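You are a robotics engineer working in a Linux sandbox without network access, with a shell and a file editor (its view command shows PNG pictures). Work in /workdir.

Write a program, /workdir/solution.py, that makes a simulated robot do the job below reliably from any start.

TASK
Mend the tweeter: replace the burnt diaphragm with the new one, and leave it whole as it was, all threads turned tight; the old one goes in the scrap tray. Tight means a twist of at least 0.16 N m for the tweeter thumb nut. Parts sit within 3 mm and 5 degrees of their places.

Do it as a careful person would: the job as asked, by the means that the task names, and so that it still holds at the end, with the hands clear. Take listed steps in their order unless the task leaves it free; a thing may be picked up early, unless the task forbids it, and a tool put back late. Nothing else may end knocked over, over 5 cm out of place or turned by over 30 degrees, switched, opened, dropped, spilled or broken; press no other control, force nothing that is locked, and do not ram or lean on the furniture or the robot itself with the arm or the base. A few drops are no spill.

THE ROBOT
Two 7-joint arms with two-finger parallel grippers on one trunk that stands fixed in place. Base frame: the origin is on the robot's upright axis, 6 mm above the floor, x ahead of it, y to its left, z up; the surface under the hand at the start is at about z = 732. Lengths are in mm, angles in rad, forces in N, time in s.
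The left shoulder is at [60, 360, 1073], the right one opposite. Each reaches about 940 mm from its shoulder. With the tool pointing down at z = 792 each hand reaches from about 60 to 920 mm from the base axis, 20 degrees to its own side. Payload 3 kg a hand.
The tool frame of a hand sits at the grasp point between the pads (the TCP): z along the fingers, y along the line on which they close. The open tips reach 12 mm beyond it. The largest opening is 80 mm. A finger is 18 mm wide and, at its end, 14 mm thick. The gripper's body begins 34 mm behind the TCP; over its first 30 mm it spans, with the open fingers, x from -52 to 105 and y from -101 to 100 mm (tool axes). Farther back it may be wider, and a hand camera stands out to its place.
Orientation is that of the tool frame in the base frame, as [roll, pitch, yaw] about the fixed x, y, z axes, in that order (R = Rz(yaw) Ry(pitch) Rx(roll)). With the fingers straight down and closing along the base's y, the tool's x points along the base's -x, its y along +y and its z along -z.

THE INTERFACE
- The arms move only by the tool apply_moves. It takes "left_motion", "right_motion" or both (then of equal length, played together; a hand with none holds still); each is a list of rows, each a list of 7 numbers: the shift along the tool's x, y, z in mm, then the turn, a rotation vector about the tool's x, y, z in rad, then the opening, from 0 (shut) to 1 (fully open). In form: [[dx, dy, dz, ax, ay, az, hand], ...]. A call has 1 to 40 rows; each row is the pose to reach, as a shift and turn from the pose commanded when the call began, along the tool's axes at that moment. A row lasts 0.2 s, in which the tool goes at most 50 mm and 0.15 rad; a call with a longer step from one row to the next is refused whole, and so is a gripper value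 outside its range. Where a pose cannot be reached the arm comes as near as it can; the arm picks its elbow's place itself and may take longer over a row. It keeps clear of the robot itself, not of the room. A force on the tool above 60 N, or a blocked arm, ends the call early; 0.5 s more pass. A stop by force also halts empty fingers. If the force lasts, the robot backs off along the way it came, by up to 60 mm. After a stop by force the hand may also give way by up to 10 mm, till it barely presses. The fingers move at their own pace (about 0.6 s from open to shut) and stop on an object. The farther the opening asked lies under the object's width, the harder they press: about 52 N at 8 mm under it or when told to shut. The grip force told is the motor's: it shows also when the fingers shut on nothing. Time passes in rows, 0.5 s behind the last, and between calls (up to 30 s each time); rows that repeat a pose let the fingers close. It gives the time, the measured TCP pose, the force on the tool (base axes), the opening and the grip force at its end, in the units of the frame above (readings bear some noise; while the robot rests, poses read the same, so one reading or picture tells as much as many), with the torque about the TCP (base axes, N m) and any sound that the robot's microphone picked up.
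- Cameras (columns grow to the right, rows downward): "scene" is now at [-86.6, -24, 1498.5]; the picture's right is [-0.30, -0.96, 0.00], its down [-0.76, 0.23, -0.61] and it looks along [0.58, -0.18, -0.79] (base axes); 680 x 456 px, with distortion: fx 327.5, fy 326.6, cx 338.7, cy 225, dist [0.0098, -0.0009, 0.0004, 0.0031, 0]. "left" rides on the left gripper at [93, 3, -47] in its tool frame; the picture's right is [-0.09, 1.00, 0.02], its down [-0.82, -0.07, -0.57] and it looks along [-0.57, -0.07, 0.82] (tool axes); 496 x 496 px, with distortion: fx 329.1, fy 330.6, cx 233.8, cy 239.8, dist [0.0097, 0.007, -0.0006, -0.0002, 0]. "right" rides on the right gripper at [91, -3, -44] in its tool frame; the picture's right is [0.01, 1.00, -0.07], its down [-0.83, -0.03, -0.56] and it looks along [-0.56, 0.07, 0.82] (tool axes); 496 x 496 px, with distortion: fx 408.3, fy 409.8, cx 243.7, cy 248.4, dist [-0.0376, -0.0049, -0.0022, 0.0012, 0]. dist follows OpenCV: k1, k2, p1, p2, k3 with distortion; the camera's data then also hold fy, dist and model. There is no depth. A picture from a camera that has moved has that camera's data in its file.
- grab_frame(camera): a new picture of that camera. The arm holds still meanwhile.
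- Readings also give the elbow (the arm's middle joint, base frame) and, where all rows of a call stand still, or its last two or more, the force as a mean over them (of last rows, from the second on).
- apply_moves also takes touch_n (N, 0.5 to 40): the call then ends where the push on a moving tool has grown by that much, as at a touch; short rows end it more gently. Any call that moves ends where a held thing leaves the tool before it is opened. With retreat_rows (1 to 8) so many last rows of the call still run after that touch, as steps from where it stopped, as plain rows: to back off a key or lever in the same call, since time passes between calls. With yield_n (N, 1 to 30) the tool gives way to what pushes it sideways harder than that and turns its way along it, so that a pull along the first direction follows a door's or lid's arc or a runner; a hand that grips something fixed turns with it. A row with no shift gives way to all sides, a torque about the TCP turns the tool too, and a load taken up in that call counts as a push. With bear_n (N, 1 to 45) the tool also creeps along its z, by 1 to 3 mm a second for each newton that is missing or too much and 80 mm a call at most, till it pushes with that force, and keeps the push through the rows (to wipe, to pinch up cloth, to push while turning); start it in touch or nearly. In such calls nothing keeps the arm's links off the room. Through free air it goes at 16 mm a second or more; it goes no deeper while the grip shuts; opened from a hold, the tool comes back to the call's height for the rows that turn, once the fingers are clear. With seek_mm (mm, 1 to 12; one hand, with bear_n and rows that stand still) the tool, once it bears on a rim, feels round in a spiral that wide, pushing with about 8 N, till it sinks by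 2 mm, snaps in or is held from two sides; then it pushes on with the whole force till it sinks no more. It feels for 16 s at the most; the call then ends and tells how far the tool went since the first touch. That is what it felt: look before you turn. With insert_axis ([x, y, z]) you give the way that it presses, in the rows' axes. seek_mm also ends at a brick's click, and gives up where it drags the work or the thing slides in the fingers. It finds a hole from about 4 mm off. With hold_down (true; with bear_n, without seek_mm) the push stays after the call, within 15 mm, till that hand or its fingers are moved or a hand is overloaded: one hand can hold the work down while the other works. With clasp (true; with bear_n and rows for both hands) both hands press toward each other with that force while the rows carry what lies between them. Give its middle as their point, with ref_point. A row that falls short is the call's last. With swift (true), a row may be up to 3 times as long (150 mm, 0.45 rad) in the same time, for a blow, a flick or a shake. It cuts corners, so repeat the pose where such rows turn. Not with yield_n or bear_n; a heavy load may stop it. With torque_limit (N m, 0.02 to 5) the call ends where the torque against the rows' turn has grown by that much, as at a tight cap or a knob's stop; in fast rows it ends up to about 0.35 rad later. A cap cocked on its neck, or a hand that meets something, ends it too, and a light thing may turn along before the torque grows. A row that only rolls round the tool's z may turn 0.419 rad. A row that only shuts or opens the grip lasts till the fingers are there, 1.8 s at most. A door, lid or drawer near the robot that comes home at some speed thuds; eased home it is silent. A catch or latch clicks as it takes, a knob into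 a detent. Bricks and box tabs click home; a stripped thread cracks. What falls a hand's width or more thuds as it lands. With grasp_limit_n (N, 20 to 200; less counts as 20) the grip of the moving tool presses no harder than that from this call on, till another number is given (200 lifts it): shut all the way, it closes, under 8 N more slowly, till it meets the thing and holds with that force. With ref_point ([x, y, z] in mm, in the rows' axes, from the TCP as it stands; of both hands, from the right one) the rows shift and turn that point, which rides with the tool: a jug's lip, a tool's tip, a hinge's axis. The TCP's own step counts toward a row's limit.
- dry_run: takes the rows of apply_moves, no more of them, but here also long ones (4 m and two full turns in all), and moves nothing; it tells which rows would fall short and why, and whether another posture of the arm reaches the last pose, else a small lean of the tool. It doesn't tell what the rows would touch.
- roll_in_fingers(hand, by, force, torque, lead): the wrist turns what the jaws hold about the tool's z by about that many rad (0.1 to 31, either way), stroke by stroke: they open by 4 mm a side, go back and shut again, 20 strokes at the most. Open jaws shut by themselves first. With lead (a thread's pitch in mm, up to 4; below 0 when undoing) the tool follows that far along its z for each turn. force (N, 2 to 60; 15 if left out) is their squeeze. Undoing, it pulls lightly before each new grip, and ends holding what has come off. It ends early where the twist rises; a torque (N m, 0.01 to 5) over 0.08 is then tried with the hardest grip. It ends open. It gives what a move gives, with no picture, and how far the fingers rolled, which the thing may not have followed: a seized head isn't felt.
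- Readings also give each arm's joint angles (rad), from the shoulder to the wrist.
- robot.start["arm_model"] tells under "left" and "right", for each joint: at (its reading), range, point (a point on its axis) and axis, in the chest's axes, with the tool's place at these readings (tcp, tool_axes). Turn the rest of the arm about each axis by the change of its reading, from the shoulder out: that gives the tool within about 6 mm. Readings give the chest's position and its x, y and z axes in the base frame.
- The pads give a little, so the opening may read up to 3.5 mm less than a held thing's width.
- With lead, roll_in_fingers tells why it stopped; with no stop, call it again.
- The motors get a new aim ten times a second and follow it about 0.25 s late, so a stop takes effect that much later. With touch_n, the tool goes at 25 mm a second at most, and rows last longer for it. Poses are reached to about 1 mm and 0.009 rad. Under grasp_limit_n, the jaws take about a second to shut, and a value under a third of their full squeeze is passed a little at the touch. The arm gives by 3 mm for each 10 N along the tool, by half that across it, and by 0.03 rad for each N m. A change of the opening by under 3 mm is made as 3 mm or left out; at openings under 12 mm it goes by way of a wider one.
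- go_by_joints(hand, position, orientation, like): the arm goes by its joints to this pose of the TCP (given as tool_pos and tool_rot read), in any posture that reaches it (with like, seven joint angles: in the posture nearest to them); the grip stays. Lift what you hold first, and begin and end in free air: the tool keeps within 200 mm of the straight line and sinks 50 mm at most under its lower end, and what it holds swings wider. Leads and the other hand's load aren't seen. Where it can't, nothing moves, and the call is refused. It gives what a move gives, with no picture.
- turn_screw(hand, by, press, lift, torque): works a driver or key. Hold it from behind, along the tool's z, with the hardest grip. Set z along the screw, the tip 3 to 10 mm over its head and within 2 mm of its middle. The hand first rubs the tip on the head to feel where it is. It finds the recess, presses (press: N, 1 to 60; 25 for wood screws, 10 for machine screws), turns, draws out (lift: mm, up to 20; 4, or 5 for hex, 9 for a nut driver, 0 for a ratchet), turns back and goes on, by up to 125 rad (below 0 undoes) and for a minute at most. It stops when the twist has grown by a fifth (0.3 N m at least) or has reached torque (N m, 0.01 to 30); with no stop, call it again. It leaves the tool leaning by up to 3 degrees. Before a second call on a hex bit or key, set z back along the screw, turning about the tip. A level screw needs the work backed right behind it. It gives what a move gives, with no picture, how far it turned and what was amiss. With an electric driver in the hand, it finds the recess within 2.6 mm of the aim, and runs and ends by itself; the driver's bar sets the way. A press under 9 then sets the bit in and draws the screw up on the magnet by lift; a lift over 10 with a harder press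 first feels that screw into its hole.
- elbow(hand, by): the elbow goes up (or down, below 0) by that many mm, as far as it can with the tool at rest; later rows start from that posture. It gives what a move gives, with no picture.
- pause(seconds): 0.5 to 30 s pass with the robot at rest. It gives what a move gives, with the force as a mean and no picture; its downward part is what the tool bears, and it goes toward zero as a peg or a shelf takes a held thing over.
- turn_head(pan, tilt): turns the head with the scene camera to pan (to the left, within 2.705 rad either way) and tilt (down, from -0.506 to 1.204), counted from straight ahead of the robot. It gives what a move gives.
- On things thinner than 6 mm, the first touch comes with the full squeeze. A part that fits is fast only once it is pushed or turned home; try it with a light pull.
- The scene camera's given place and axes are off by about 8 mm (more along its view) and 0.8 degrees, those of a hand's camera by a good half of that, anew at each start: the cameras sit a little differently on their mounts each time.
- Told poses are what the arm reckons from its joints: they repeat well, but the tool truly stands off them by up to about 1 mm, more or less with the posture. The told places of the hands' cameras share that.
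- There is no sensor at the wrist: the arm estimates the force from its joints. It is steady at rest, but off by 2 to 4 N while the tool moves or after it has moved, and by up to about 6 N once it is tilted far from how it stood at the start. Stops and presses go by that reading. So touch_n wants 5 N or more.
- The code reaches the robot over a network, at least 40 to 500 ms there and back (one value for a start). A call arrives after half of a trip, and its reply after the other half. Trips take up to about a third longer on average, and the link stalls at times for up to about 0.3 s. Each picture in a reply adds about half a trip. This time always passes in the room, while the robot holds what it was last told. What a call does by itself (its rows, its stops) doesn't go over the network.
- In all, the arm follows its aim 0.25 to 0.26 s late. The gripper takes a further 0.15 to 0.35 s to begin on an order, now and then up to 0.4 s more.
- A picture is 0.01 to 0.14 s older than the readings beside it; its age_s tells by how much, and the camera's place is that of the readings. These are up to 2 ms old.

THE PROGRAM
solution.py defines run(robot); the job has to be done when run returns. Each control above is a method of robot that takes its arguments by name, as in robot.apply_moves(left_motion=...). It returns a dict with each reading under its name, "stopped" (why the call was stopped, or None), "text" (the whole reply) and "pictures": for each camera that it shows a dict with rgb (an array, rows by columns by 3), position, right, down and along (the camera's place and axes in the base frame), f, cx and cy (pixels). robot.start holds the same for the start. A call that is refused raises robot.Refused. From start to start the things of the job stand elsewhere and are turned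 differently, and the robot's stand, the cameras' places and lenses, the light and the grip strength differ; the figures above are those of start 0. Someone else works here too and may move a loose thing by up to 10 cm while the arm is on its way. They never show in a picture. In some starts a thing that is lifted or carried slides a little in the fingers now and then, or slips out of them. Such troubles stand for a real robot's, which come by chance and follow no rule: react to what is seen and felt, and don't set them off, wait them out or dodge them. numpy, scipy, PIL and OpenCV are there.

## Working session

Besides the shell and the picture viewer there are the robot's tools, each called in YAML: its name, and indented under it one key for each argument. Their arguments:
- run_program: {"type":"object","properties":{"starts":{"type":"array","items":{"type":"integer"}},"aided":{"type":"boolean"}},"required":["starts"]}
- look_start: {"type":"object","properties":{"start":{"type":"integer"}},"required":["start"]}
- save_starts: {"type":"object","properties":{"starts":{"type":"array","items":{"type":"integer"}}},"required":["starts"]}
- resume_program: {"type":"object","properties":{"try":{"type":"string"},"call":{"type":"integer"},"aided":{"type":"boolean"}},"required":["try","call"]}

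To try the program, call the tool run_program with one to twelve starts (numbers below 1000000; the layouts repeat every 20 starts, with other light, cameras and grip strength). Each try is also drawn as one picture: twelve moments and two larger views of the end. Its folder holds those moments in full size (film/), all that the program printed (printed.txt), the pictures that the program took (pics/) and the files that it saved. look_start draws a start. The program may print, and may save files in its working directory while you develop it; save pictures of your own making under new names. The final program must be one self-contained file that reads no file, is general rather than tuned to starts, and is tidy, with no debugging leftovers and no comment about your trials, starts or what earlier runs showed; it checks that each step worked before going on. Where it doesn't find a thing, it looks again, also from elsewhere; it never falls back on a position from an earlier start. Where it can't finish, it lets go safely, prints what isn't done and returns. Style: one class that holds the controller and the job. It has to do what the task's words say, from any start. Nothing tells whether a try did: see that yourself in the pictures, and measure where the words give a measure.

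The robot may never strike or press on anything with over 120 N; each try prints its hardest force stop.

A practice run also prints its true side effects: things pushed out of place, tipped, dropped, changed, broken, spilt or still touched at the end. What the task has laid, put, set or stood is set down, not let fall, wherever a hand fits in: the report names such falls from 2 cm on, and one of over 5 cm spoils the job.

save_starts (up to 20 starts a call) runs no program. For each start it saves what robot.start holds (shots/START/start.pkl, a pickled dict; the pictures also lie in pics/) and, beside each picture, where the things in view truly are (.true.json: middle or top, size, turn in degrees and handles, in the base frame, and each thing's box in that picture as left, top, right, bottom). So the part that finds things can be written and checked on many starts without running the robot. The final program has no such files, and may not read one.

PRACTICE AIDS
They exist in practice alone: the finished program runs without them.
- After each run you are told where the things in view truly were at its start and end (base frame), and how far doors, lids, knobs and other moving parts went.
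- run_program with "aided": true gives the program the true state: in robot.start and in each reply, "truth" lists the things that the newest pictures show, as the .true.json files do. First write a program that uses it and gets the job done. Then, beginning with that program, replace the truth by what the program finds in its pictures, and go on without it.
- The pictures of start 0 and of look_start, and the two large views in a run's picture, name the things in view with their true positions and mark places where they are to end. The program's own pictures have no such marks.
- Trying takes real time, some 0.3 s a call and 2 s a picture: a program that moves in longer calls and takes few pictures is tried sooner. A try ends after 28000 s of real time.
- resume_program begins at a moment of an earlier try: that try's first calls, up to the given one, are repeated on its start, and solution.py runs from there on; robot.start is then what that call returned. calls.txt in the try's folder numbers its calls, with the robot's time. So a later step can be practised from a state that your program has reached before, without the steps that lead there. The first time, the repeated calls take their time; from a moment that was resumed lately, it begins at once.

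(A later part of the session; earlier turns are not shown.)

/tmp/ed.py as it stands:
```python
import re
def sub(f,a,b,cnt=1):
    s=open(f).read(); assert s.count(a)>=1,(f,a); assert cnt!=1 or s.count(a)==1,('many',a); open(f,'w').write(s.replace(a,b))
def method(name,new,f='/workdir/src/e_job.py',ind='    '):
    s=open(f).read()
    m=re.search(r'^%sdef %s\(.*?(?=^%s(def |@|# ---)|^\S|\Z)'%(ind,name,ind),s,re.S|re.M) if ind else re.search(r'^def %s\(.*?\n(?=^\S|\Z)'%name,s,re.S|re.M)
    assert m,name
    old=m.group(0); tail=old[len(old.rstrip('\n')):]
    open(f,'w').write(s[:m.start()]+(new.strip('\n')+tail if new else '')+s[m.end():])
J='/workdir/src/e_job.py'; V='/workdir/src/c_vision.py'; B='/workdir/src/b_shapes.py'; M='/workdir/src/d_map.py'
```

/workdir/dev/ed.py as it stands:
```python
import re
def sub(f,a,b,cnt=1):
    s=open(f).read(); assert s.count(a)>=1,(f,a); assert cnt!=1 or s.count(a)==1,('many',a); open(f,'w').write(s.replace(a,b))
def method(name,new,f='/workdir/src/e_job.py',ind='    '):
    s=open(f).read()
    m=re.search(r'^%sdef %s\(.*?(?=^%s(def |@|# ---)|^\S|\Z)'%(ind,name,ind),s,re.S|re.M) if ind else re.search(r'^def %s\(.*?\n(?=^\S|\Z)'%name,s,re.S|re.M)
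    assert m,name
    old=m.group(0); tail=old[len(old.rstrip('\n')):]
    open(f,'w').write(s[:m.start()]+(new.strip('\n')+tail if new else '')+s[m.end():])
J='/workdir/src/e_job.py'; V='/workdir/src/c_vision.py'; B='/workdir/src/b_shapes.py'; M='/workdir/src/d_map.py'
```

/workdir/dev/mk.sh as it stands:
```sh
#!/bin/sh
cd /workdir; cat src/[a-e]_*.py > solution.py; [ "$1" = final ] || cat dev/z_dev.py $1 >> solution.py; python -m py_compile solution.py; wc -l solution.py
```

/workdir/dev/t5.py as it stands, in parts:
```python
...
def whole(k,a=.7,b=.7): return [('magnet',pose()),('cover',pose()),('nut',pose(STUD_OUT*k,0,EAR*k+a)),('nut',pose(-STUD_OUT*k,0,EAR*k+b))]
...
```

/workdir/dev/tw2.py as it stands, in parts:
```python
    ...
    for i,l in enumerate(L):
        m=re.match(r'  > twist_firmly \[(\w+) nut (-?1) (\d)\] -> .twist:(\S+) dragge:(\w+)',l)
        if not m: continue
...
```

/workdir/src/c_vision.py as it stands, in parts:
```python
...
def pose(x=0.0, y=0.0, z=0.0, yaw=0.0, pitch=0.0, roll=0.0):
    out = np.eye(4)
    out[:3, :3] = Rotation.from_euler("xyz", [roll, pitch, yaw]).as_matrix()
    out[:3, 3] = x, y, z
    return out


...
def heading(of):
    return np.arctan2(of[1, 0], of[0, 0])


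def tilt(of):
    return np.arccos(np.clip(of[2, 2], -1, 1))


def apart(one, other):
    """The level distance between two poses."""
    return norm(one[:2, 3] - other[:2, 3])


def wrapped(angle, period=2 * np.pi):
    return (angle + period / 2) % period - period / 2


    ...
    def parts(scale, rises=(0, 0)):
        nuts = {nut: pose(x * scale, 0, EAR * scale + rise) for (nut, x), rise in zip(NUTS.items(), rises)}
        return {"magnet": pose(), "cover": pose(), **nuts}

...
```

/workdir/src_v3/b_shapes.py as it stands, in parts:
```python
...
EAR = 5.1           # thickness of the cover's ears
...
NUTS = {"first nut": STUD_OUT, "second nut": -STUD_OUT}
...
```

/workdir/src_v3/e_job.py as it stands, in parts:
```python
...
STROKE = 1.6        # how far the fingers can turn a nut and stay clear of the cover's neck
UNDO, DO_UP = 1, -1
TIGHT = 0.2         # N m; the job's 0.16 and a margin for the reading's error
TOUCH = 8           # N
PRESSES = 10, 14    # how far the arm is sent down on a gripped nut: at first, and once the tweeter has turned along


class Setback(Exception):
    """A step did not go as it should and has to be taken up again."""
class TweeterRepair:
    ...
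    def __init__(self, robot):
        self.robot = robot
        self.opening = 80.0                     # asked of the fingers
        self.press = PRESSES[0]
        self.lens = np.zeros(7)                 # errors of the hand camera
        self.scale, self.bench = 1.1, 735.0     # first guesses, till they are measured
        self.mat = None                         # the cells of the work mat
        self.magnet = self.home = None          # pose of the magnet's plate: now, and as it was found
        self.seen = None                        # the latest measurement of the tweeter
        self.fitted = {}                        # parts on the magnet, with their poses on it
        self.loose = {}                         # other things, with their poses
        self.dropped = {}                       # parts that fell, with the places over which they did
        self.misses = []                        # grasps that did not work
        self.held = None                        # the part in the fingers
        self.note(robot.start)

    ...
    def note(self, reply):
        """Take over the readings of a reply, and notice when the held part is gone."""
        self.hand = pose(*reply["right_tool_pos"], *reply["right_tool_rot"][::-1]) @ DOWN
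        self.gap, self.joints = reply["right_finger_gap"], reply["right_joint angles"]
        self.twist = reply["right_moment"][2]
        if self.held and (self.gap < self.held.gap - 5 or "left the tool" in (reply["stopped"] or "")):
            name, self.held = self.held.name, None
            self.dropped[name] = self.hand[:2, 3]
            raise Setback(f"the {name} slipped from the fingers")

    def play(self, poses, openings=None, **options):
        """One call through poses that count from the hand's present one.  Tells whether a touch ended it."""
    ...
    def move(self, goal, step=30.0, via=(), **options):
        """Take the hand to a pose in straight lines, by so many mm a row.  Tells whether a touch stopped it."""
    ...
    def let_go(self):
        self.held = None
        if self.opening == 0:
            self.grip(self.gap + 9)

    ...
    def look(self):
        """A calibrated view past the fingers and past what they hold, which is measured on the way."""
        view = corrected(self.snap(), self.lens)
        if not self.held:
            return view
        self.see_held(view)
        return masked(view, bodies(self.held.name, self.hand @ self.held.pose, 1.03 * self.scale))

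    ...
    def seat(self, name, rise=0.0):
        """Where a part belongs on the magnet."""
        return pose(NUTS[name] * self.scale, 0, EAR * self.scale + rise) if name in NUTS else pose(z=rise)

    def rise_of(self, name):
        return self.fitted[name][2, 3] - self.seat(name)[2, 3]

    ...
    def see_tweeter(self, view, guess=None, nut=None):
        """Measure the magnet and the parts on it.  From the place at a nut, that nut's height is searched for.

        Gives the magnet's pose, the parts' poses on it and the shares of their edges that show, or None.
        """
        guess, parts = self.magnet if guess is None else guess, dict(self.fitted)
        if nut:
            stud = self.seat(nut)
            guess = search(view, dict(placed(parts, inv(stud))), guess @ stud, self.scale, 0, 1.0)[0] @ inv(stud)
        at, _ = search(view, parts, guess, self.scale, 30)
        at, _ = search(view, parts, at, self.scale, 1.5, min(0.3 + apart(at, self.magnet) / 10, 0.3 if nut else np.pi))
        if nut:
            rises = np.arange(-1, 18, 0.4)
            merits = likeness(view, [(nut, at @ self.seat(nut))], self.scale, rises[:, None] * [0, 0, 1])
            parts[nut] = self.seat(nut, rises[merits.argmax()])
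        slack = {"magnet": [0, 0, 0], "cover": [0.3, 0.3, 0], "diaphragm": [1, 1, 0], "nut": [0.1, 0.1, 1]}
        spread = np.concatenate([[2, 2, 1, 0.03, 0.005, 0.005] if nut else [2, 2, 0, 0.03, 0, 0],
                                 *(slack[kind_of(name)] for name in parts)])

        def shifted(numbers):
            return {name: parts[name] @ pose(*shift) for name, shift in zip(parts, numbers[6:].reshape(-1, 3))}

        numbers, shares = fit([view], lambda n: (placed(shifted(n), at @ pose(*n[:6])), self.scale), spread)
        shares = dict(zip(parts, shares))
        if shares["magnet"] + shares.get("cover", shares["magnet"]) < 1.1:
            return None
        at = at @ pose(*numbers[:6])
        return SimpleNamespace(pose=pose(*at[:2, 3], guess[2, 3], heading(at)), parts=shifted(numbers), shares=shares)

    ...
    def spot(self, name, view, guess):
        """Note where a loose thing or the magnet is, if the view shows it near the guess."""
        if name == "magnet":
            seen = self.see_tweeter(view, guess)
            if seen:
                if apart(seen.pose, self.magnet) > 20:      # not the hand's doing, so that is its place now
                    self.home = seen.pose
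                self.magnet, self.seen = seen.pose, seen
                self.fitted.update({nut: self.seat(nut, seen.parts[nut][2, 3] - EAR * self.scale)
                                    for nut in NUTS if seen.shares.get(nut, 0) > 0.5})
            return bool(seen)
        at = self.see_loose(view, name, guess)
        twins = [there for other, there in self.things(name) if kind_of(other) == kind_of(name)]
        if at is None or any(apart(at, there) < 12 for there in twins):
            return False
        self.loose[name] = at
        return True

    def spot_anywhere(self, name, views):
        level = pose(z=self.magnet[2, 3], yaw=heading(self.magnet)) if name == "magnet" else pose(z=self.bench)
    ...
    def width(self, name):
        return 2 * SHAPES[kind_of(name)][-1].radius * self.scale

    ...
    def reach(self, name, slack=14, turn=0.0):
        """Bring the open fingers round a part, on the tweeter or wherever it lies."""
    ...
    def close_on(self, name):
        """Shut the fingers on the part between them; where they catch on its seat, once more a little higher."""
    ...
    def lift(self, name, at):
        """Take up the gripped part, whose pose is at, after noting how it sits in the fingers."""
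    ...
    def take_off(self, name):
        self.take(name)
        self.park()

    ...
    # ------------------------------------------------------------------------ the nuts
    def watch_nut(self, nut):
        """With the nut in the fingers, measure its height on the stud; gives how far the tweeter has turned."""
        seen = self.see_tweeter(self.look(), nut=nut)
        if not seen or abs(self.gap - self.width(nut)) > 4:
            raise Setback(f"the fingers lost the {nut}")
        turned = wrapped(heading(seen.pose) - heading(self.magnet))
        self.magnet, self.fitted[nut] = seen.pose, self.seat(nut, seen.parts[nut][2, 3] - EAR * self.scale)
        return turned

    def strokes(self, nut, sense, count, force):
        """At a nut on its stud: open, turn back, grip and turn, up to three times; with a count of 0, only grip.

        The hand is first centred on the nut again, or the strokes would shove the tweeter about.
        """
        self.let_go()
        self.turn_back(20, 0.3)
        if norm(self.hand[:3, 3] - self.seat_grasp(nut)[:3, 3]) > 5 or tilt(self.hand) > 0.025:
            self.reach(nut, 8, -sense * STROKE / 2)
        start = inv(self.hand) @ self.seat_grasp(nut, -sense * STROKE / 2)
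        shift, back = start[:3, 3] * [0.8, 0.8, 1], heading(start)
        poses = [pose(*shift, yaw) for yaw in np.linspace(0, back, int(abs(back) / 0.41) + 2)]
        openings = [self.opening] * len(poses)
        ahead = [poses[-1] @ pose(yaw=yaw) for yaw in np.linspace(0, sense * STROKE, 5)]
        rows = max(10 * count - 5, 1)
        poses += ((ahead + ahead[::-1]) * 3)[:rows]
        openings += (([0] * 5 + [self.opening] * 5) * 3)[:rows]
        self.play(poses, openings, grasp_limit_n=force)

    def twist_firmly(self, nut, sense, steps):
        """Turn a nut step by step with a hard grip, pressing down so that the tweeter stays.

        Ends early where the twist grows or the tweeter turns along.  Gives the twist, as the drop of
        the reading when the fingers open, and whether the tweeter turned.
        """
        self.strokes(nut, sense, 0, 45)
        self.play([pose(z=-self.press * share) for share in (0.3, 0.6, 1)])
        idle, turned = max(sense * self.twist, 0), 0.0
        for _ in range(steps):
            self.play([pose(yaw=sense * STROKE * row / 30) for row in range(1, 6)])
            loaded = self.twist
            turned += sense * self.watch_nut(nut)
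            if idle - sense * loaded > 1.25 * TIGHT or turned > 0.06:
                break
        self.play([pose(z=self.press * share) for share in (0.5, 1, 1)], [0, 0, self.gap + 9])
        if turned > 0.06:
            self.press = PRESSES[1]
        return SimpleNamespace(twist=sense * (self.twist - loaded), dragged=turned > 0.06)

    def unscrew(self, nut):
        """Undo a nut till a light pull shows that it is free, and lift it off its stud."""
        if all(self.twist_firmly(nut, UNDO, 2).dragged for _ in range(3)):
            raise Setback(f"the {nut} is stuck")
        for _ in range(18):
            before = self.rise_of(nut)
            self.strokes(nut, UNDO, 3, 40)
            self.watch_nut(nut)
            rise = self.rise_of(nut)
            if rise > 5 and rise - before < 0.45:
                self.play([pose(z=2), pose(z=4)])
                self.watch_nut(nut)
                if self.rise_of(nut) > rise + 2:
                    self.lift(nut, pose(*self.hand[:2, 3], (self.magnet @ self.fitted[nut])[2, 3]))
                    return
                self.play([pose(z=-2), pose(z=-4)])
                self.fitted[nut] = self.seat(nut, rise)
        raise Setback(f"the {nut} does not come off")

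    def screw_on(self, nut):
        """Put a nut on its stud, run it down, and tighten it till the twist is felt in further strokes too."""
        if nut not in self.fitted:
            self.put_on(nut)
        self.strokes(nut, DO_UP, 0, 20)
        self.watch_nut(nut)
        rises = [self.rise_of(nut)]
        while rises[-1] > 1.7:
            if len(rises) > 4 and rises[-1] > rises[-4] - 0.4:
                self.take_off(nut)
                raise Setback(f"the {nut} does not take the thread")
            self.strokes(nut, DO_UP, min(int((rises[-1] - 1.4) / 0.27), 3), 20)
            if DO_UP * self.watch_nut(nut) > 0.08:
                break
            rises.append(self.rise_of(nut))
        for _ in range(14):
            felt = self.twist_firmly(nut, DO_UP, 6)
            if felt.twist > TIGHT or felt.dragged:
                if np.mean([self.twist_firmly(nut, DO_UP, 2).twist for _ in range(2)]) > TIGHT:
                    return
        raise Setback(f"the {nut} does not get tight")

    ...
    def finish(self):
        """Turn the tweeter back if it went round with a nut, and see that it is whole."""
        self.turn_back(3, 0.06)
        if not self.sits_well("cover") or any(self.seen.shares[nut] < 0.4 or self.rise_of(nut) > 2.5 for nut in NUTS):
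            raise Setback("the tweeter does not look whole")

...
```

```bash
cd /workdir/dev && python - <<'E'
exec(open('ed.py').read())
sub(J,'''PRESSES = 10, 14    # how far the arm is sent down on a gripped nut: at first, and once the tweeter has turned along
''','''HARDEST = 200       # N; a grip without a limit
STIFFNESS = 2.0     # N for each mm that the arm is sent down on something
''')
sub(J,'''        self.press = PRESSES[0]
''','''        self.press = 0.5                        # push on a firmly gripped nut, as a share of the squeeze
''')
sub(J,'''        self.twist = reply["right_moment"][2]
''','''        self.push, self.twist = reply["right_contact_force"][2], reply["right_moment"][2]
        self.squeeze = reply["right_gripper_force"]
''')
sub(J,'''            rises = np.arange(-1, 18, 0.4)
''','''            rises = np.arange(max(self.rise_of(nut) - 4, -1), self.rise_of(nut) + 4, 0.4)
''')
sub(J,'''        self.loose[name] = at
        return True

    def hunt''','''        if name in NUTS and "cover" in self.fitted and tilt(at) < 0.2 and apart(at, self.magnet @ self.seat(name)) < 4:
            self.fitted[name] = self.seat(name, (inv(self.magnet @ self.seat(name)) @ at)[2, 3])
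            raise Setback(f"the {name} is on its stud")
        self.loose[name] = at
        return True

    def hunt''')
method('watch_nut','''
    def watch_nut(self, nut, height=True):
        """With the nut in the fingers, measure its height on the stud; gives how far the tweeter has turned."""
        seen = self.see_tweeter(self.look(), nut=nut)
        if not seen or abs(self.gap - self.width(nut)) > 4:
            raise Setback(f"the fingers lost the {nut}")
        if height and seen.shares[nut] > 0.5:
            self.fitted[nut] = self.seat(nut, seen.parts[nut][2, 3] - EAR * self.scale)
        before, self.magnet = self.magnet, seen.pose
        return wrapped(heading(self.magnet) - heading(before))
''')
sub(J,"        self.turn_back(20, 0.3)\n","        self.turn_back()\n")
sub(J,"        self.turn_back(3, 0.06)\n","        self.turn_back()\n")
sub(J,"self.rise_of(nut) > 2.5 for nut in NUTS","self.rise_of(nut) > 3 for nut in NUTS")
method('twist_firmly','''
    def twist_firmly(self, nut, sense, steps):
        """Turn a nut step by step with the hardest grip, pressing down so that the tweeter stays.

        Ends early where the twist grows, the tweeter turns along or the fingers slide down onto the cover.
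        Gives the twist, as the drop of the reading when the fingers open, and whether the tweeter turned.
        """
        self.strokes(nut, sense, 0, HARDEST)
        self.play([pose(z=-3), pose(z=-6)])
        depth = 6 + np.clip((self.press * self.squeeze - self.push) / STIFFNESS, 0, 8)
        self.play([pose(z=(6 - depth) * share) for share in (0.5, 1)])
        idle, level, turned = max(sense * self.twist, 0), self.hand[2, 3], 0.0
        for _ in range(steps):
            self.play([pose(yaw=sense * STROKE * row / 30) for row in range(1, 6)])
            turned += sense * self.watch_nut(nut, height=False)     # in mid stroke the neck may hide the nut
            loaded, dragged, slid = self.twist, turned > 0.06, self.hand[2, 3] < level - 3
            if idle - sense * loaded > 1.25 * TIGHT or dragged or slid:
                break
        self.play([pose(z=depth * share) for share in (0.5, 1, 1)], [0, 0, self.gap + 9])
        self.press = np.clip(self.press + 0.12 * (int(dragged) - int(slid)), 0.25, 0.62)
        return SimpleNamespace(twist=0 if slid else sense * (self.twist - loaded), dragged=dragged)
''')
method('unscrew','''
    def unscrew(self, nut):
        """Undo a nut till it climbs no more and a light pull finds it free, and lift it off its stud."""
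        if all(self.twist_firmly(nut, UNDO, 2).dragged for _ in range(3)):
            raise Setback(f"the {nut} is stuck")
        for _ in range(18):
            before = self.rise_of(nut)
            self.strokes(nut, UNDO, 3, 40)
            self.watch_nut(nut)
            if 5 < self.rise_of(nut) < before + 0.45:
                below = (self.magnet @ self.fitted[nut])[2, 3] - self.hand[2, 3]
                if not self.move(pose(z=10) @ self.hand, 1.5, touch_n=TOUCH):
                    self.lift(nut, self.hand @ pose(z=below))
                    return
                self.play([pose(z=self.push / STIFFNESS)])
        raise Setback(f"the {nut} does not come off")
''')
sub(J,'''            if len(rises) > 4 and rises[-1] > rises[-4] - 0.4:
                self.take_off(nut)
''','''            if len(rises) > 4 and rises[-1] > rises[-4] - 0.4:
                if rises[-1] < 4:
                    break
                self.take_off(nut)
''')
method('turn_back','''
    def turn_back(self):
        """Where the tweeter has gone far along with a nut, slide it back by its neck."""
        if apart(self.magnet, self.home) > 25 or abs(heading(inv(self.home) @ self.magnet)) > 0.25:
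            self.reach("cover")
            self.close_on("cover")
            self.move(self.home @ inv(self.magnet) @ self.hand, 1.5)
            self.let_go()
            self.magnet = self.home
''')
sub(J,'"""Turn the tweeter back if it went round with a nut, and see that it is whole."""','"""See that the tweeter stands where it stood, and is whole."""')
E
./mk.sh; python lint.py | grep -v "unused local"; python cams.py
```

```text
1420 solution.py
unused globals {'run'}
unknown self. set() unused methods {'run', '__init__'}
long [(675, 121)]
90 start f x y z pitch side u v bright noise
[[  0. 302. -97.  -7.  45.  29.  -4. 178. 380.  60.   2.]
 [  4. 321. -95.  -5.  45.  30.  -4. 206. 388.  72.   2.]
 [ 64. 355. -89.  -0.  48.  34.   1. 242. 433.  96.   3.]
 [115. 403. -84.   5.  51.  38.   4. 294. 493. 133.   5.]
 [119. 411. -83.   6.  51.  39.   4. 320. 516. 145.   6.]]
low v
[[115. 399. -87.  -3.  46.  29.  -2. 291. 516.  83.   2.]
 [ 60. 392. -92.  -1.  49.  29.  -4. 243. 515.  88.   4.]
 [101. 391. -94.  -6.  47.  30.  -4. 320. 505. 100.   2.]
 [ 37. 373. -93.   6.  47.  30.   3. 178. 499.  88.   2.]
 [ 99. 396. -92.  -2.  48.  31.  -0. 251. 494. 100.   5.]
 [ 31. 406. -93.  -4.  45.  31.  -2. 295. 492.  76.   2.]
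 [  3. 385. -94.  -5.  51.  30.  -1. 267. 486. 102.   4.]
 [ 77. 378. -96.  -5.  51.  30.  -3. 274. 484.  92.   3.]
 [ 23. 375. -84.  -3.  45.  29.  -2. 288. 483. 123.   2.]
 [ 63. 396. -89.  -1.  48.  30.   2. 221. 481.  98.   5.]]
wide
[[  7. 302. -83.   2.  45.  34.  -1. 237. 406.  75.   2.]
 [ 29. 312. -83.   1.  46.  37.   4. 233. 396.  88.   4.]
 [ 25. 315. -89.   6.  46.  35.   2. 211. 409.  87.   3.]
 [111. 316. -92.  -0.  47.  35.   2. 227. 412.  89.   2.]]
side
[[101. 391. -94.  -6.  47.  30.  -4. 320. 505. 100.   2.]
 [ 37. 373. -93.   6.  47.  30.   3. 178. 499.  88.   2.]
 [ 15. 385. -92.   5.  50.  34.   2. 189. 449.  97.   2.]
 [ 34. 340. -87.  -6.  47.  31.  -3. 304. 451.  83.   4.]]
high v
[[ 68. 321. -87.   2.  49.  37.   1. 250. 380.  90.   2.]
 [ 24. 330. -86.  -5.  50.  38.   1. 252. 383.  94.   2.]
 [  8. 330. -84.  -4.  47.  37.  -2. 269. 384. 103.   3.]]
dark
[[ 14. 356. -91.   1.  47.  34.   1. 239. 441.  60.   4.]
 [117. 328. -90.   5.  49.  32.   1. 215. 446.  64.   5.]
 [  5. 358. -86.   1.  46.  31.   0. 239. 450.  68.   4.]
 [105. 346. -90.  -1.  48.  35.  -3. 260. 426.  70.   5.]
 [104. 350. -89.  -7.  46.  35.  -2. 303. 442.  70.   3.]]
bright
[[ 81. 330. -88.   1.  47.  30.   4. 221. 452. 145.   2.]
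 [  6. 347. -92.   1.  47.  34.   3. 234. 438. 143.   4.]
 [ 10. 373. -87.   3.  48.  34.   1. 228. 444. 137.   3.]]
noisy
[[117. 328. -90.   5.  49.  32.   1. 215. 446.  64.   5.]
 [ 28. 391. -87.  -1.  50.  30.  -2. 241. 464.  83.   6.]
 [105. 346. -90.  -1.  48.  35.  -3. 260. 426.  70.   5.]
 [ 93. 329. -88.   4.  47.  30.   4. 221. 453.  75.   5.]
 [ 14. 356. -91.   1.  47.  34.   1. 239. 441.  60.   4.]]
```

run_program:
  starts: [84,99,87,115,101,117,105,104,111,100,102,113]
  aided: true

```text
start 84: the program ran to its end; ended at 920 s after 504 calls; force stops 0; side effects: none; picture: runs/025_start84/film.png
truly, at the start (base frame, mm): horn tweeter magnet middle [595.0, -81.0, 777.0], turned -163.0 degrees; throat cover middle [595.0, -81.0, 811.0], turned -163.0 degrees; new diaphragm middle [468.0, -440.0, 756.0], turned 157.0 degrees; tweeter thumb nut middle [642.0, -67.0, 810.0], turned -129.0 degrees; tweeter thumb nut middle [549.0, -95.0, 809.0], turned 116.0 degrees; burnt diaphragm middle [595.0, -81.0, 794.0], turned -163.0 degrees; scrap top [628.0, -260.0, 751.0], turned 138.0 degrees; yellow plug middle [562.0, 155.0, 753.0], turned -81.0 degrees; yellow patch lead middle [468.0, 154.0, 750.0]; level meter middle [715.0, 95.0, 773.0], turned -99.0 degrees; yellow plug middle [555.0, 195.0, 753.0], turned -78.0 degrees; green plug middle [560.0, 235.0, 753.0], turned -125.0 degrees; scrap tray middle [628.0, -260.0, 758.0], turned 138.0 degrees; green plug middle [572.0, 298.0, 753.0], turned -107.0 degrees; green patch lead middle [481.0, 298.0, 750.0]; dummy load middle [721.0, 292.0, 773.0], turned -105.0 degrees
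truly, at the end (base frame, mm): horn tweeter magnet middle [597.0, -88.0, 777.0], turned -176.0 degrees; throat cover middle [598.0, -88.0, 811.0], turned -177.0 degrees; new diaphragm middle [597.0, -87.0, 794.0], turned -124.0 degrees; tweeter thumb nut middle [645.0, -84.0, 808.0], turned -4.0 degrees; tweeter thumb nut middle [548.0, -91.0, 808.0], turned 155.0 degrees; burnt diaphragm middle [629.0, -259.0, 759.0], turned -87.0 degrees; scrap top [628.0, -260.0, 751.0], turned 138.0 degrees; scrap tray middle [628.0, -260.0, 758.0], turned 138.0 degrees; level meter middle [715.0, 95.0, 773.0], turned -99.0 degrees; leaflet middle [852.0, -206.0, 885.0], turned -101.0 degrees; yellow plug middle [562.0, 155.0, 753.0], turned -81.0 degrees; yellow patch lead middle [468.0, 154.0, 750.0]; green patch lead middle [481.0, 298.0, 750.0]; yellow plug middle [555.0, 195.0, 753.0], turned -78.0 degrees; orange plug middle [590.0, 371.0, 754.0], turned -97.0 degrees; green plug middle [572.0, 298.0, 753.0], turned -107.0 degrees
The tweeter is mended.

start 99: the program ran to its end; ended at 831 s after 488 calls; force stops 0; side effects: none; picture: runs/025_start99/film.png
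truly, at the start (base frame, mm): horn tweeter magnet middle [663.0, 71.0, 768.0], turned -122.0 degrees; throat cover middle [663.0, 71.0, 799.0], turned -122.0 degrees; new diaphragm middle [674.0, -86.0, 748.0], turned -134.0 degrees; tweeter thumb nut middle [686.0, 108.0, 798.0], turned -75.0 degrees; tweeter thumb nut middle [639.0, 33.0, 797.0], turned -122.0 degrees; scrap top [511.0, -49.0, 745.0], turned 18.0 degrees; yellow plug middle [550.0, 320.0, 747.0], turned -127.0 degrees; yellow plug middle [547.0, 265.0, 747.0], turned -115.0 degrees; green plug middle [607.0, 378.0, 747.0], turned -78.0 degrees; green patch lead middle [505.0, 380.0, 744.0]; yellow patch lead middle [466.0, 331.0, 745.0]; green plug middle [579.0, 434.0, 747.0], turned -76.0 degrees; level meter middle [730.0, 299.0, 766.0], turned -113.0 degrees; dummy load middle [679.0, 493.0, 766.0], turned -84.0 degrees; orange plug middle [544.0, 534.0, 748.0], turned -59.0 degrees; scrap tray middle [511.0, -49.0, 752.0], turned 18.0 degrees
truly, at the end (base frame, mm): horn tweeter magnet middle [663.0, 71.0, 768.0], turned -122.0 degrees; throat cover middle [662.0, 70.0, 799.0], turned -122.0 degrees; new diaphragm middle [663.0, 70.0, 784.0], turned 175.0 degrees; tweeter thumb nut middle [731.0, 168.0, 750.0], turned -179.0 degrees; burnt diaphragm middle [508.0, -57.0, 753.0], turned -122.0 degrees; scrap top [511.0, -49.0, 745.0], turned 18.0 degrees; level meter middle [730.0, 299.0, 766.0], turned -113.0 degrees; leaflet middle [915.0, 2.0, 865.0], turned -94.0 degrees; yellow plug middle [547.0, 265.0, 747.0], turned -115.0 degrees; scrap tray middle [511.0, -49.0, 752.0], turned 18.0 degrees; yellow plug middle [550.0, 320.0, 747.0], turned -127.0 degrees; green plug middle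 [607.0, 378.0, 747.0], turned -78.0 degrees; yellow patch lead middle [466.0, 331.0, 745.0]; green patch lead middle [505.0, 380.0, 744.0]; green plug middle [579.0, 434.0, 747.0], turned -76.0 degrees; orange plug middle [544.0, 534.0, 748.0], turned -59.0 degrees
Gave up, as the fingers did not get hold of the first nut. Not done: screw the first nut tight, screw the second nut tight, check the tweeter.

start 87: the program ran to its end; ended at 1062 s after 592 calls; force stops 0; side effects: none; picture: runs/025_start87/film.png
truly, at the start (base frame, mm): horn tweeter magnet middle [523.0, -145.0, 771.0], turned -123.0 degrees; throat cover middle [523.0, -145.0, 800.0], turned -123.0 degrees; new diaphragm middle [687.0, -74.0, 752.0], turned 129.0 degrees; tweeter thumb nut middle [546.0, -109.0, 798.0], turned -123.0 degrees; tweeter thumb nut middle [500.0, -180.0, 798.0], turned 51.0 degrees; burnt diaphragm middle [523.0, -145.0, 786.0], turned -123.0 degrees; scrap top [708.0, -277.0, 748.0], turned -145.0 degrees; yellow patch lead middle [524.0, 134.0, 748.0]; yellow plug middle [618.0, 161.0, 751.0], turned -77.0 degrees; scrap tray middle [708.0, -277.0, 755.0], turned -145.0 degrees; yellow plug middle [588.0, 184.0, 751.0], turned -40.0 degrees; green plug middle [617.0, 244.0, 751.0], turned -89.0 degrees; level meter middle [777.0, 151.0, 771.0], turned -68.0 degrees; green patch lead middle [529.0, 269.0, 748.0]; green plug middle [624.0, 271.0, 751.0], turned -102.0 degrees; orange plug middle [580.0, 370.0, 752.0], turned -66.0 degrees
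truly, at the end (base frame, mm): horn tweeter magnet middle [537.0, -149.0, 771.0], turned -135.0 degrees; throat cover middle [536.0, -149.0, 800.0], turned -135.0 degrees; new diaphragm middle [536.0, -149.0, 786.0], turned 159.0 degrees; tweeter thumb nut middle [567.0, -120.0, 798.0], turned 84.0 degrees; tweeter thumb nut middle [507.0, -179.0, 798.0], turned -82.0 degrees; burnt diaphragm middle [709.0, -279.0, 756.0], turned -99.0 degrees; scrap top [708.0, -277.0, 748.0], turned -145.0 degrees; scrap tray middle [708.0, -277.0, 755.0], turned -145.0 degrees; yellow patch lead middle [524.0, 134.0, 748.0]; orange plug middle [580.0, 370.0, 752.0], turned -66.0 degrees; green patch lead middle [529.0, 269.0, 748.0]; yellow plug middle [618.0, 161.0, 751.0], turned -77.0 degrees; yellow plug middle [588.0, 184.0, 751.0], turned -40.0 degrees; blue plug middle [576.0, 525.0, 752.0], turned -57.0 degrees; green plug middle [624.0, 271.0, 751.0], turned -102.0 degrees; leaflet middle [947.0, -197.0, 886.0], turned -83.0 degrees
The tweeter is mended.

start 115: the program ran to its end; ended at 992 s after 498 calls; force stops 0; side effects: none; picture: runs/025_start115/film.png
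truly, at the start (base frame, mm): horn tweeter magnet middle [652.0, -4.0, 760.0], turned -138.0 degrees; throat cover middle [652.0, -4.0, 793.0], turned -138.0 degrees; new diaphragm middle [630.0, -410.0, 739.0], turned -156.0 degrees; tweeter thumb nut middle [687.0, 28.0, 791.0], turned -138.0 degrees; tweeter thumb nut middle [617.0, -35.0, 792.0], turned -9.0 degrees; burnt diaphragm middle [652.0, -4.0, 777.0], turned -138.0 degrees; scrap top [730.0, -259.0, 735.0], turned -130.0 degrees; yellow plug middle [660.0, 191.0, 737.0], turned -142.0 degrees; yellow patch lead middle [606.0, 285.0, 735.0]; green plug middle [664.0, 278.0, 737.0], turned -67.0 degrees; green patch lead middle [572.0, 293.0, 734.0]; level meter middle [793.0, 195.0, 757.0], turned -108.0 degrees; yellow plug middle [708.0, 289.0, 737.0], turned -118.0 degrees; green plug middle [655.0, 359.0, 737.0], turned -64.0 degrees; scrap tray middle [730.0, -259.0, 742.0], turned -130.0 degrees; dummy load middle [782.0, 382.0, 757.0], turned -88.0 degrees
truly, at the end (base frame, mm): horn tweeter magnet middle [654.0, 0.0, 760.0], turned -142.0 degrees; throat cover middle [654.0, 0.0, 793.0], turned -142.0 degrees; new diaphragm middle [654.0, 0.0, 777.0], turned -42.0 degrees; tweeter thumb nut middle [691.0, 30.0, 791.0], turned 119.0 degrees; tweeter thumb nut middle [617.0, -29.0, 791.0], turned 90.0 degrees; burnt diaphragm middle [724.0, -260.0, 743.0], turned -178.0 degrees; scrap top [730.0, -259.0, 735.0], turned -130.0 degrees; yellow plug middle [660.0, 191.0, 737.0], turned -142.0 degrees; level meter middle [793.0, 195.0, 757.0], turned -108.0 degrees; scrap tray middle [730.0, -259.0, 742.0], turned -130.0 degrees; leaflet middle [978.0, -55.0, 855.0], turned -89.0 degrees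; green plug middle [664.0, 278.0, 737.0], turned -67.0 degrees; yellow patch lead middle [606.0, 285.0, 735.0]; yellow plug middle [708.0, 289.0, 737.0], turned -118.0 degrees; green patch lead middle [572.0, 293.0, 734.0]; orange plug middle [634.0, 421.0, 738.0], turned -112.0 degrees
The tweeter is mended.

start 101: the program ran to its end; ended at 1021 s after 569 calls; force stops 0; side effects: none; picture: runs/025_start101/film.png
truly, at the start (base frame, mm): horn tweeter magnet middle [575.0, 2.0, 765.0], turned -21.0 degrees; throat cover middle [575.0, 2.0, 794.0], turned -21.0 degrees; new diaphragm middle [433.0, -252.0, 746.0], turned -179.0 degrees; tweeter thumb nut middle [536.0, 17.0, 792.0], turned -21.0 degrees; tweeter thumb nut middle [615.0, -13.0, 792.0], turned -21.0 degrees; burnt diaphragm middle [575.0, 2.0, 780.0], turned -21.0 degrees; scrap top [639.0, -273.0, 742.0], turned 68.0 degrees; level meter middle [695.0, 175.0, 765.0], turned -82.0 degrees; scrap tray middle [639.0, -273.0, 750.0], turned 68.0 degrees; yellow plug middle [557.0, 192.0, 745.0], turned -61.0 degrees; yellow plug middle [555.0, 249.0, 745.0], turned -98.0 degrees; yellow patch lead middle [466.0, 213.0, 741.0]; green plug middle [553.0, 325.0, 745.0], turned -94.0 degrees; dummy load middle [698.0, 391.0, 765.0], turned -91.0 degrees; green plug middle [552.0, 380.0, 745.0], turned -95.0 degrees; leaflet middle [851.0, -175.0, 876.0], turned -82.0 degrees
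truly, at the end (base frame, mm): horn tweeter magnet middle [584.0, 5.0, 765.0], turned -21.0 degrees; throat cover middle [584.0, 4.0, 794.0], turned -21.0 degrees; new diaphragm middle [584.0, 5.0, 780.0], turned -81.0 degrees; tweeter thumb nut middle [545.0, 20.0, 792.0], turned -94.0 degrees; tweeter thumb nut middle [623.0, -11.0, 792.0], turned -137.0 degrees; burnt diaphragm middle [639.0, -272.0, 750.0], turned -156.0 degrees; scrap top [639.0, -273.0, 742.0], turned 68.0 degrees; level meter middle [695.0, 175.0, 765.0], turned -82.0 degrees; yellow plug middle [557.0, 192.0, 745.0], turned -61.0 degrees; yellow patch lead middle [466.0, 213.0, 741.0]; yellow plug middle [555.0, 249.0, 745.0], turned -98.0 degrees; leaflet middle [851.0, -175.0, 876.0], turned -82.0 degrees; green patch lead middle [460.0, 358.0, 741.0]; scrap tray middle [639.0, -273.0, 750.0], turned 68.0 degrees; orange plug middle [539.0, 411.0, 746.0], turned -90.0 degrees; green plug middle [552.0, 380.0, 745.0], turned -95.0 degrees
The tweeter is mended.

start 117: the program ran to its end; ended at 1355 s after 827 calls; force stops 0; side effects: none; picture: runs/025_start117/film.png
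truly, at the start (base frame, mm): horn tweeter magnet middle [731.0, -113.0, 761.0], turned -74.0 degrees; throat cover middle [731.0, -113.0, 790.0], turned -74.0 degrees; new diaphragm middle [541.0, -164.0, 742.0], turned 70.0 degrees; tweeter thumb nut middle [719.0, -73.0, 788.0], turned -74.0 degrees; tweeter thumb nut middle [742.0, -153.0, 790.0], turned -107.0 degrees; scrap top [553.0, -311.0, 739.0], turned 97.0 degrees; scrap tray middle [553.0, -311.0, 745.0], turned 97.0 degrees; yellow plug middle [584.0, 187.0, 742.0], turned -72.0 degrees; yellow plug middle [573.0, 223.0, 742.0], turned -72.0 degrees; yellow patch lead middle [488.0, 179.0, 738.0]; level meter middle [719.0, 209.0, 762.0], turned -98.0 degrees; green plug middle [573.0, 332.0, 742.0], turned -46.0 degrees; green patch lead middle [484.0, 315.0, 738.0]; green plug middle [559.0, 382.0, 742.0], turned -66.0 degrees; dummy load middle [682.0, 401.0, 762.0], turned -84.0 degrees; orange plug middle [564.0, 442.0, 743.0], turned -87.0 degrees
truly, at the end (base frame, mm): horn tweeter magnet middle [727.0, -114.0, 761.0], turned -79.0 degrees; throat cover middle [726.0, -114.0, 790.0], turned -79.0 degrees; new diaphragm middle [727.0, -114.0, 776.0], turned 121.0 degrees; tweeter thumb nut middle [719.0, -73.0, 788.0], turned 123.0 degrees; tweeter thumb nut middle [735.0, -155.0, 788.0], turned 22.0 degrees; burnt diaphragm middle [553.0, -309.0, 746.0], turned -127.0 degrees; scrap top [553.0, -311.0, 739.0], turned 97.0 degrees; leaflet middle [933.0, -133.0, 860.0], turned -86.0 degrees; scrap tray middle [553.0, -311.0, 745.0], turned 97.0 degrees; green patch lead middle [484.0, 315.0, 738.0]; level meter middle [719.0, 209.0, 762.0], turned -98.0 degrees; green plug middle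 [559.0, 382.0, 742.0], turned -66.0 degrees; orange plug middle [564.0, 442.0, 743.0], turned -87.0 degrees; green plug middle [573.0, 332.0, 742.0], turned -46.0 degrees; yellow plug middle [584.0, 187.0, 742.0], turned -72.0 degrees; blue plug middle [526.0, 564.0, 743.0], turned -65.0 degrees
The tweeter is mended.

start 105: the program ran to its end; ended at 1228 s after 574 calls; force stops 0; side effects: none; picture: runs/025_start105/film.png
truly, at the start (base frame, mm): horn tweeter magnet middle [566.0, -134.0, 771.0], turned -122.0 degrees; throat cover middle [566.0, -134.0, 800.0], turned -122.0 degrees; new diaphragm middle [405.0, -353.0, 752.0], turned 105.0 degrees; tweeter thumb nut middle [589.0, -97.0, 798.0], turned -122.0 degrees; tweeter thumb nut middle [544.0, -170.0, 798.0], turned -122.0 degrees; scrap top [581.0, -300.0, 748.0], turned -82.0 degrees; yellow plug middle [494.0, 145.0, 751.0], turned -80.0 degrees; yellow patch lead middle [391.0, 166.0, 747.0]; yellow plug middle [461.0, 248.0, 751.0], turned -57.0 degrees; scrap tray middle [581.0, -300.0, 756.0], turned -82.0 degrees; green plug middle [473.0, 303.0, 751.0], turned -95.0 degrees; level meter middle [670.0, 210.0, 772.0], turned -79.0 degrees; green plug middle [488.0, 332.0, 751.0], turned -117.0 degrees; green patch lead middle [400.0, 349.0, 748.0]
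truly, at the end (base frame, mm): horn tweeter magnet middle [566.0, -126.0, 771.0], turned -120.0 degrees; throat cover middle [567.0, -126.0, 800.0], turned -120.0 degrees; new diaphragm middle [565.0, -126.0, 786.0], turned 105.0 degrees; tweeter thumb nut middle [588.0, -89.0, 798.0], turned 123.0 degrees; tweeter thumb nut middle [545.0, -163.0, 798.0], turned 108.0 degrees; burnt diaphragm middle [584.0, -297.0, 756.0], turned -128.0 degrees; scrap top [581.0, -300.0, 748.0], turned -82.0 degrees; scrap tray middle [581.0, -300.0, 756.0], turned -82.0 degrees; leaflet middle [850.0, -90.0, 877.0], turned -79.0 degrees; green patch lead middle [400.0, 349.0, 748.0]; orange plug middle [471.0, 408.0, 752.0], turned -79.0 degrees; green plug middle [488.0, 332.0, 751.0], turned -117.0 degrees; yellow plug middle [494.0, 145.0, 751.0], turned -80.0 degrees; green plug middle [473.0, 303.0, 751.0], turned -95.0 degrees; yellow plug middle [461.0, 248.0, 751.0], turned -57.0 degrees; blue plug middle [463.0, 549.0, 752.0], turned -76.0 degrees
The tweeter is mended.

start 104: the program ran to its end; ended at 849 s after 452 calls; force stops 0; side effects: none; picture: runs/025_start104/film.png
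truly, at the start (base frame, mm): horn tweeter magnet middle [595.0, -81.0, 777.0], turned -163.0 degrees; throat cover middle [595.0, -81.0, 811.0], turned -163.0 degrees; new diaphragm middle [468.0, -440.0, 756.0], turned 157.0 degrees; tweeter thumb nut middle [642.0, -67.0, 810.0], turned -129.0 degrees; tweeter thumb nut middle [549.0, -95.0, 809.0], turned 116.0 degrees; burnt diaphragm middle [595.0, -81.0, 794.0], turned -163.0 degrees; scrap top [628.0, -261.0, 751.0], turned 138.0 degrees; level meter middle [715.0, 95.0, 773.0], turned -99.0 degrees; yellow plug middle [562.0, 155.0, 753.0], turned -81.0 degrees; yellow plug middle [555.0, 195.0, 753.0], turned -77.0 degrees; green plug middle [560.0, 234.0, 753.0], turned -125.0 degrees; dummy load middle [721.0, 292.0, 773.0], turned -105.0 degrees; scrap tray middle [628.0, -261.0, 758.0], turned 138.0 degrees; yellow patch lead middle [469.0, 154.0, 750.0]; green plug middle [573.0, 298.0, 753.0], turned -105.0 degrees; green patch lead middle [481.0, 297.0, 750.0]
truly, at the end (base frame, mm): horn tweeter magnet middle [602.0, -83.0, 777.0], turned -169.0 degrees; throat cover middle [601.0, -84.0, 811.0], turned -169.0 degrees; new diaphragm middle [602.0, -84.0, 794.0], turned -117.0 degrees; tweeter thumb nut middle [650.0, -74.0, 808.0], turned 31.0 degrees; tweeter thumb nut middle [554.0, -93.0, 808.0], turned -153.0 degrees; burnt diaphragm middle [626.0, -260.0, 759.0], turned -87.0 degrees; scrap top [628.0, -261.0, 751.0], turned 138.0 degrees; scrap tray middle [628.0, -261.0, 758.0], turned 138.0 degrees; level meter middle [715.0, 95.0, 773.0], turned -99.0 degrees; leaflet middle [852.0, -206.0, 885.0], turned -101.0 degrees; yellow plug middle [562.0, 155.0, 753.0], turned -81.0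 degrees; yellow patch lead middle [469.0, 154.0, 750.0]; green patch lead middle [481.0, 297.0, 750.0]; yellow plug middle [555.0, 195.0, 753.0], turned -77.0 degrees; orange plug middle [590.0, 370.0, 754.0], turned -97.0 degrees; green plug middle [573.0, 298.0, 753.0], turned -105.0 degrees
The tweeter is mended.

start 111: the program ran to its end; ended at 1032 s after 578 calls; force stops 0; side effects: none; picture: runs/025_start111/film.png
truly, at the start (base frame, mm): horn tweeter magnet middle [572.0, -91.0, 775.0], turned -107.0 degrees; throat cover middle [572.0, -91.0, 807.0], turned -107.0 degrees; new diaphragm middle [452.0, -388.0, 755.0], turned -163.0 degrees; tweeter thumb nut middle [585.0, -47.0, 805.0], turned -107.0 degrees; tweeter thumb nut middle [559.0, -135.0, 805.0], turned -107.0 degrees; scrap top [638.0, -284.0, 751.0], turned -85.0 degrees; scrap tray middle [638.0, -284.0, 757.0], turned -85.0 degrees; yellow patch lead middle [513.0, 173.0, 750.0]; yellow plug middle [600.0, 105.0, 753.0], turned -112.0 degrees; green patch lead middle [488.0, 281.0, 750.0]; yellow plug middle [607.0, 217.0, 753.0], turned -96.0 degrees; level meter middle [695.0, 133.0, 773.0], turned -108.0 degrees
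truly, at the end (base frame, mm): horn tweeter magnet middle [572.0, -85.0, 775.0], turned -112.0 degrees; throat cover middle [573.0, -85.0, 807.0], turned -113.0 degrees; new diaphragm middle [573.0, -85.0, 791.0], turned -140.0 degrees; tweeter thumb nut middle [590.0, -43.0, 805.0], turned 19.0 degrees; tweeter thumb nut middle [555.0, -128.0, 805.0], turned 114.0 degrees; burnt diaphragm middle [636.0, -287.0, 759.0], turned -132.0 degrees; scrap top [638.0, -284.0, 751.0], turned -85.0 degrees; yellow plug middle [600.0, 105.0, 753.0], turned -112.0 degrees; scrap tray middle [638.0, -284.0, 757.0], turned -85.0 degrees; level meter middle [695.0, 133.0, 773.0], turned -108.0 degrees; yellow patch lead middle [513.0, 173.0, 750.0]; orange plug middle [530.0, 381.0, 754.0], turned -53.0 degrees; leaflet middle [864.0, -274.0, 889.0], turned -101.0 degrees; green patch lead middle [488.0, 281.0, 750.0]; blue plug middle [515.0, 486.0, 754.0], turned -86.0 degrees; green plug middle [558.0, 328.0, 753.0], turned -88.0 degrees
The tweeter is mended.

start 100: the program ran to its end; ended at 1310 s after 656 calls; force stops 0; side effects: none; picture: runs/025_start100/film.png
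truly, at the start (base frame, mm): horn tweeter magnet middle [576.0, -28.0, 760.0], turned -132.0 degrees; throat cover middle [576.0, -28.0, 792.0], turned -132.0 degrees; new diaphragm middle [364.0, -278.0, 740.0], turned 142.0 degrees; tweeter thumb nut middle [607.0, 6.0, 791.0], turned -151.0 degrees; tweeter thumb nut middle [546.0, -63.0, 791.0], turned -149.0 degrees; scrap top [510.0, -276.0, 736.0], turned 33.0 degrees; level meter middle [633.0, 237.0, 759.0], turned -100.0 degrees; scrap tray middle [510.0, -276.0, 743.0], turned 33.0 degrees; yellow plug middle [475.0, 194.0, 738.0], turned -96.0 degrees; yellow plug middle [508.0, 289.0, 738.0], turned -103.0 degrees; leaflet middle [795.0, -40.0, 856.0], turned -91.0 degrees; dummy load middle [619.0, 424.0, 759.0], turned -89.0 degrees; yellow patch lead middle [402.0, 261.0, 735.0]; green plug middle [443.0, 342.0, 738.0], turned -112.0 degrees; green plug middle [475.0, 391.0, 738.0], turned -107.0 degrees; wiring chart middle [815.0, 492.0, 860.0], turned -88.0 degrees
truly, at the end (base frame, mm): horn tweeter magnet middle [579.0, -26.0, 760.0], turned -135.0 degrees; throat cover middle [579.0, -25.0, 792.0], turned -135.0 degrees; new diaphragm middle [579.0, -25.0, 777.0], turned 125.0 degrees; tweeter thumb nut middle [612.0, 7.0, 790.0], turned -174.0 degrees; tweeter thumb nut middle [547.0, -59.0, 790.0], turned 65.0 degrees; burnt diaphragm middle [507.0, -280.0, 744.0], turned -108.0 degrees; scrap top [511.0, -275.0, 736.0], turned 33.0 degrees; leaflet middle [795.0, -40.0, 856.0], turned -91.0 degrees; yellow plug middle [475.0, 194.0, 738.0], turned -96.0 degrees; level meter middle [633.0, 237.0, 759.0], turned -100.0 degrees; scrap tray middle [511.0, -275.0, 743.0], turned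 33.0 degrees; green plug middle [443.0, 342.0, 738.0], turned -112.0 degrees; green patch lead middle [372.0, 399.0, 735.0]; green plug middle [475.0, 391.0, 738.0], turned -107.0 degrees; orange plug middle [490.0, 473.0, 739.0], turned -54.0 degrees; yellow patch lead middle [402.0, 261.0, 735.0]
The tweeter is mended.

start 102: the program ran to its end; ended at 279 s after 217 calls; force stops 0; side effects: none; picture: runs/025_start102/film.png
truly, at the start (base frame, mm): horn tweeter magnet middle [421.0, -80.0, 770.0], turned -41.0 degrees; throat cover middle [421.0, -80.0, 803.0], turned -41.0 degrees; new diaphragm middle [420.0, -264.0, 748.0], turned 72.0 degrees; tweeter thumb nut middle [384.0, -49.0, 801.0], turned -41.0 degrees; tweeter thumb nut middle [457.0, -112.0, 801.0], turned -41.0 degrees; scrap top [557.0, -255.0, 743.0], turned -130.0 degrees; yellow plug middle [456.0, 274.0, 746.0], turned -157.0 degrees; level meter middle [613.0, 261.0, 766.0], turned -77.0 degrees; yellow plug middle [499.0, 317.0, 747.0], turned -138.0 degrees; leaflet middle [774.0, -47.0, 867.0], turned -79.0 degrees; scrap tray middle [557.0, -255.0, 750.0], turned -130.0 degrees; green patch lead middle [425.0, 343.0, 743.0]; yellow patch lead middle [413.0, 359.0, 746.0]; green plug middle [506.0, 399.0, 746.0], turned -49.0 degrees; green plug middle [487.0, 402.0, 746.0], turned -46.0 degrees
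truly, at the end (base frame, mm): horn tweeter magnet middle [421.0, -80.0, 770.0], turned -41.0 degrees; throat cover middle [421.0, -80.0, 803.0], turned -41.0 degrees; new diaphragm middle [420.0, -264.0, 748.0], turned 72.0 degrees; tweeter thumb nut middle [384.0, -49.0, 801.0], turned -41.0 degrees; tweeter thumb nut middle [457.0, -112.0, 801.0], turned -41.0 degrees; burnt diaphragm middle [421.0, -80.0, 787.0], turned -41.0 degrees; scrap top [557.0, -255.0, 743.0], turned -130.0 degrees; yellow patch lead middle [413.0, 359.0, 746.0]; green patch lead middle [425.0, 343.0, 743.0]; orange plug middle [432.0, 463.0, 747.0], turned -67.0 degrees; green plug middle [487.0, 402.0, 746.0], turned -46.0 degrees; green plug middle [506.0, 399.0, 746.0], turned -49.0 degrees; yellow plug middle [499.0, 317.0, 747.0], turned -138.0 degrees; yellow plug middle [456.0, 274.0, 746.0], turned -157.0 degrees; scrap tray middle [557.0, -255.0, 750.0], turned -130.0 degrees; dummy load middle [592.0, 461.0, 766.0], turned -86.0 degrees
Gave up, as the tweeter was not found. Not done: find the tweeter, take off the first nut, take off the second nut, take off the cover, scrap the old diaphragm, put on the new diaphragm, put on the cover, screw the first nut tight, screw the second nut tight, check the tweeter.

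start 113: the program ran to its end; ended at 1146 s after 618 calls; force stops 0; side effects: none; picture: runs/025_start113/film.png
truly, at the start (base frame, mm): horn tweeter magnet middle [539.0, -63.0, 759.0], turned -107.0 degrees; throat cover middle [539.0, -63.0, 788.0], turned -107.0 degrees; new diaphragm middle [586.0, -425.0, 740.0], turned 174.0 degrees; tweeter thumb nut middle [551.0, -22.0, 786.0], turned -107.0 degrees; tweeter thumb nut middle [527.0, -104.0, 786.0], turned -107.0 degrees; scrap top [688.0, -193.0, 736.0], turned -105.0 degrees; level meter middle [729.0, 169.0, 758.0], turned -108.0 degrees; yellow plug middle [610.0, 152.0, 739.0], turned -87.0 degrees; yellow plug middle [608.0, 229.0, 739.0], turned -85.0 degrees; yellow patch lead middle [517.0, 185.0, 735.0]; green plug middle [605.0, 281.0, 739.0], turned -91.0 degrees; green plug middle [607.0, 337.0, 739.0], turned -91.0 degrees; green patch lead middle [514.0, 311.0, 735.0]; scrap tray middle [688.0, -193.0, 743.0], turned -105.0 degrees; dummy load middle [729.0, 370.0, 758.0], turned -91.0 degrees; orange plug middle [567.0, 399.0, 740.0], turned -65.0 degrees
truly, at the end (base frame, mm): horn tweeter magnet middle [543.0, -62.0, 759.0], turned -114.0 degrees; throat cover middle [544.0, -62.0, 788.0], turned -115.0 degrees; new diaphragm middle [544.0, -62.0, 774.0], turned -31.0 degrees; tweeter thumb nut middle [561.0, -23.0, 786.0], turned -103.0 degrees; tweeter thumb nut middle [526.0, -101.0, 786.0], turned -106.0 degrees; burnt diaphragm middle [689.0, -192.0, 744.0], turned -148.0 degrees; scrap top [689.0, -193.0, 736.0], turned -105.0 degrees; scrap tray middle [689.0, -193.0, 743.0], turned -105.0 degrees; yellow plug middle [610.0, 152.0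, 739.0], turned -87.0 degrees; yellow patch lead middle [517.0, 185.0, 735.0]; level meter middle [729.0, 169.0, 758.0], turned -108.0 degrees; yellow plug middle [608.0, 229.0, 739.0], turned -85.0 degrees; green patch lead middle [514.0, 311.0, 735.0]; orange plug middle [567.0, 399.0, 740.0], turned -65.0 degrees; green plug middle [607.0, 337.0, 739.0], turned -91.0 degrees; green plug middle [605.0, 281.0, 739.0], turned -91.0 degrees
The tweeter is mended.
```

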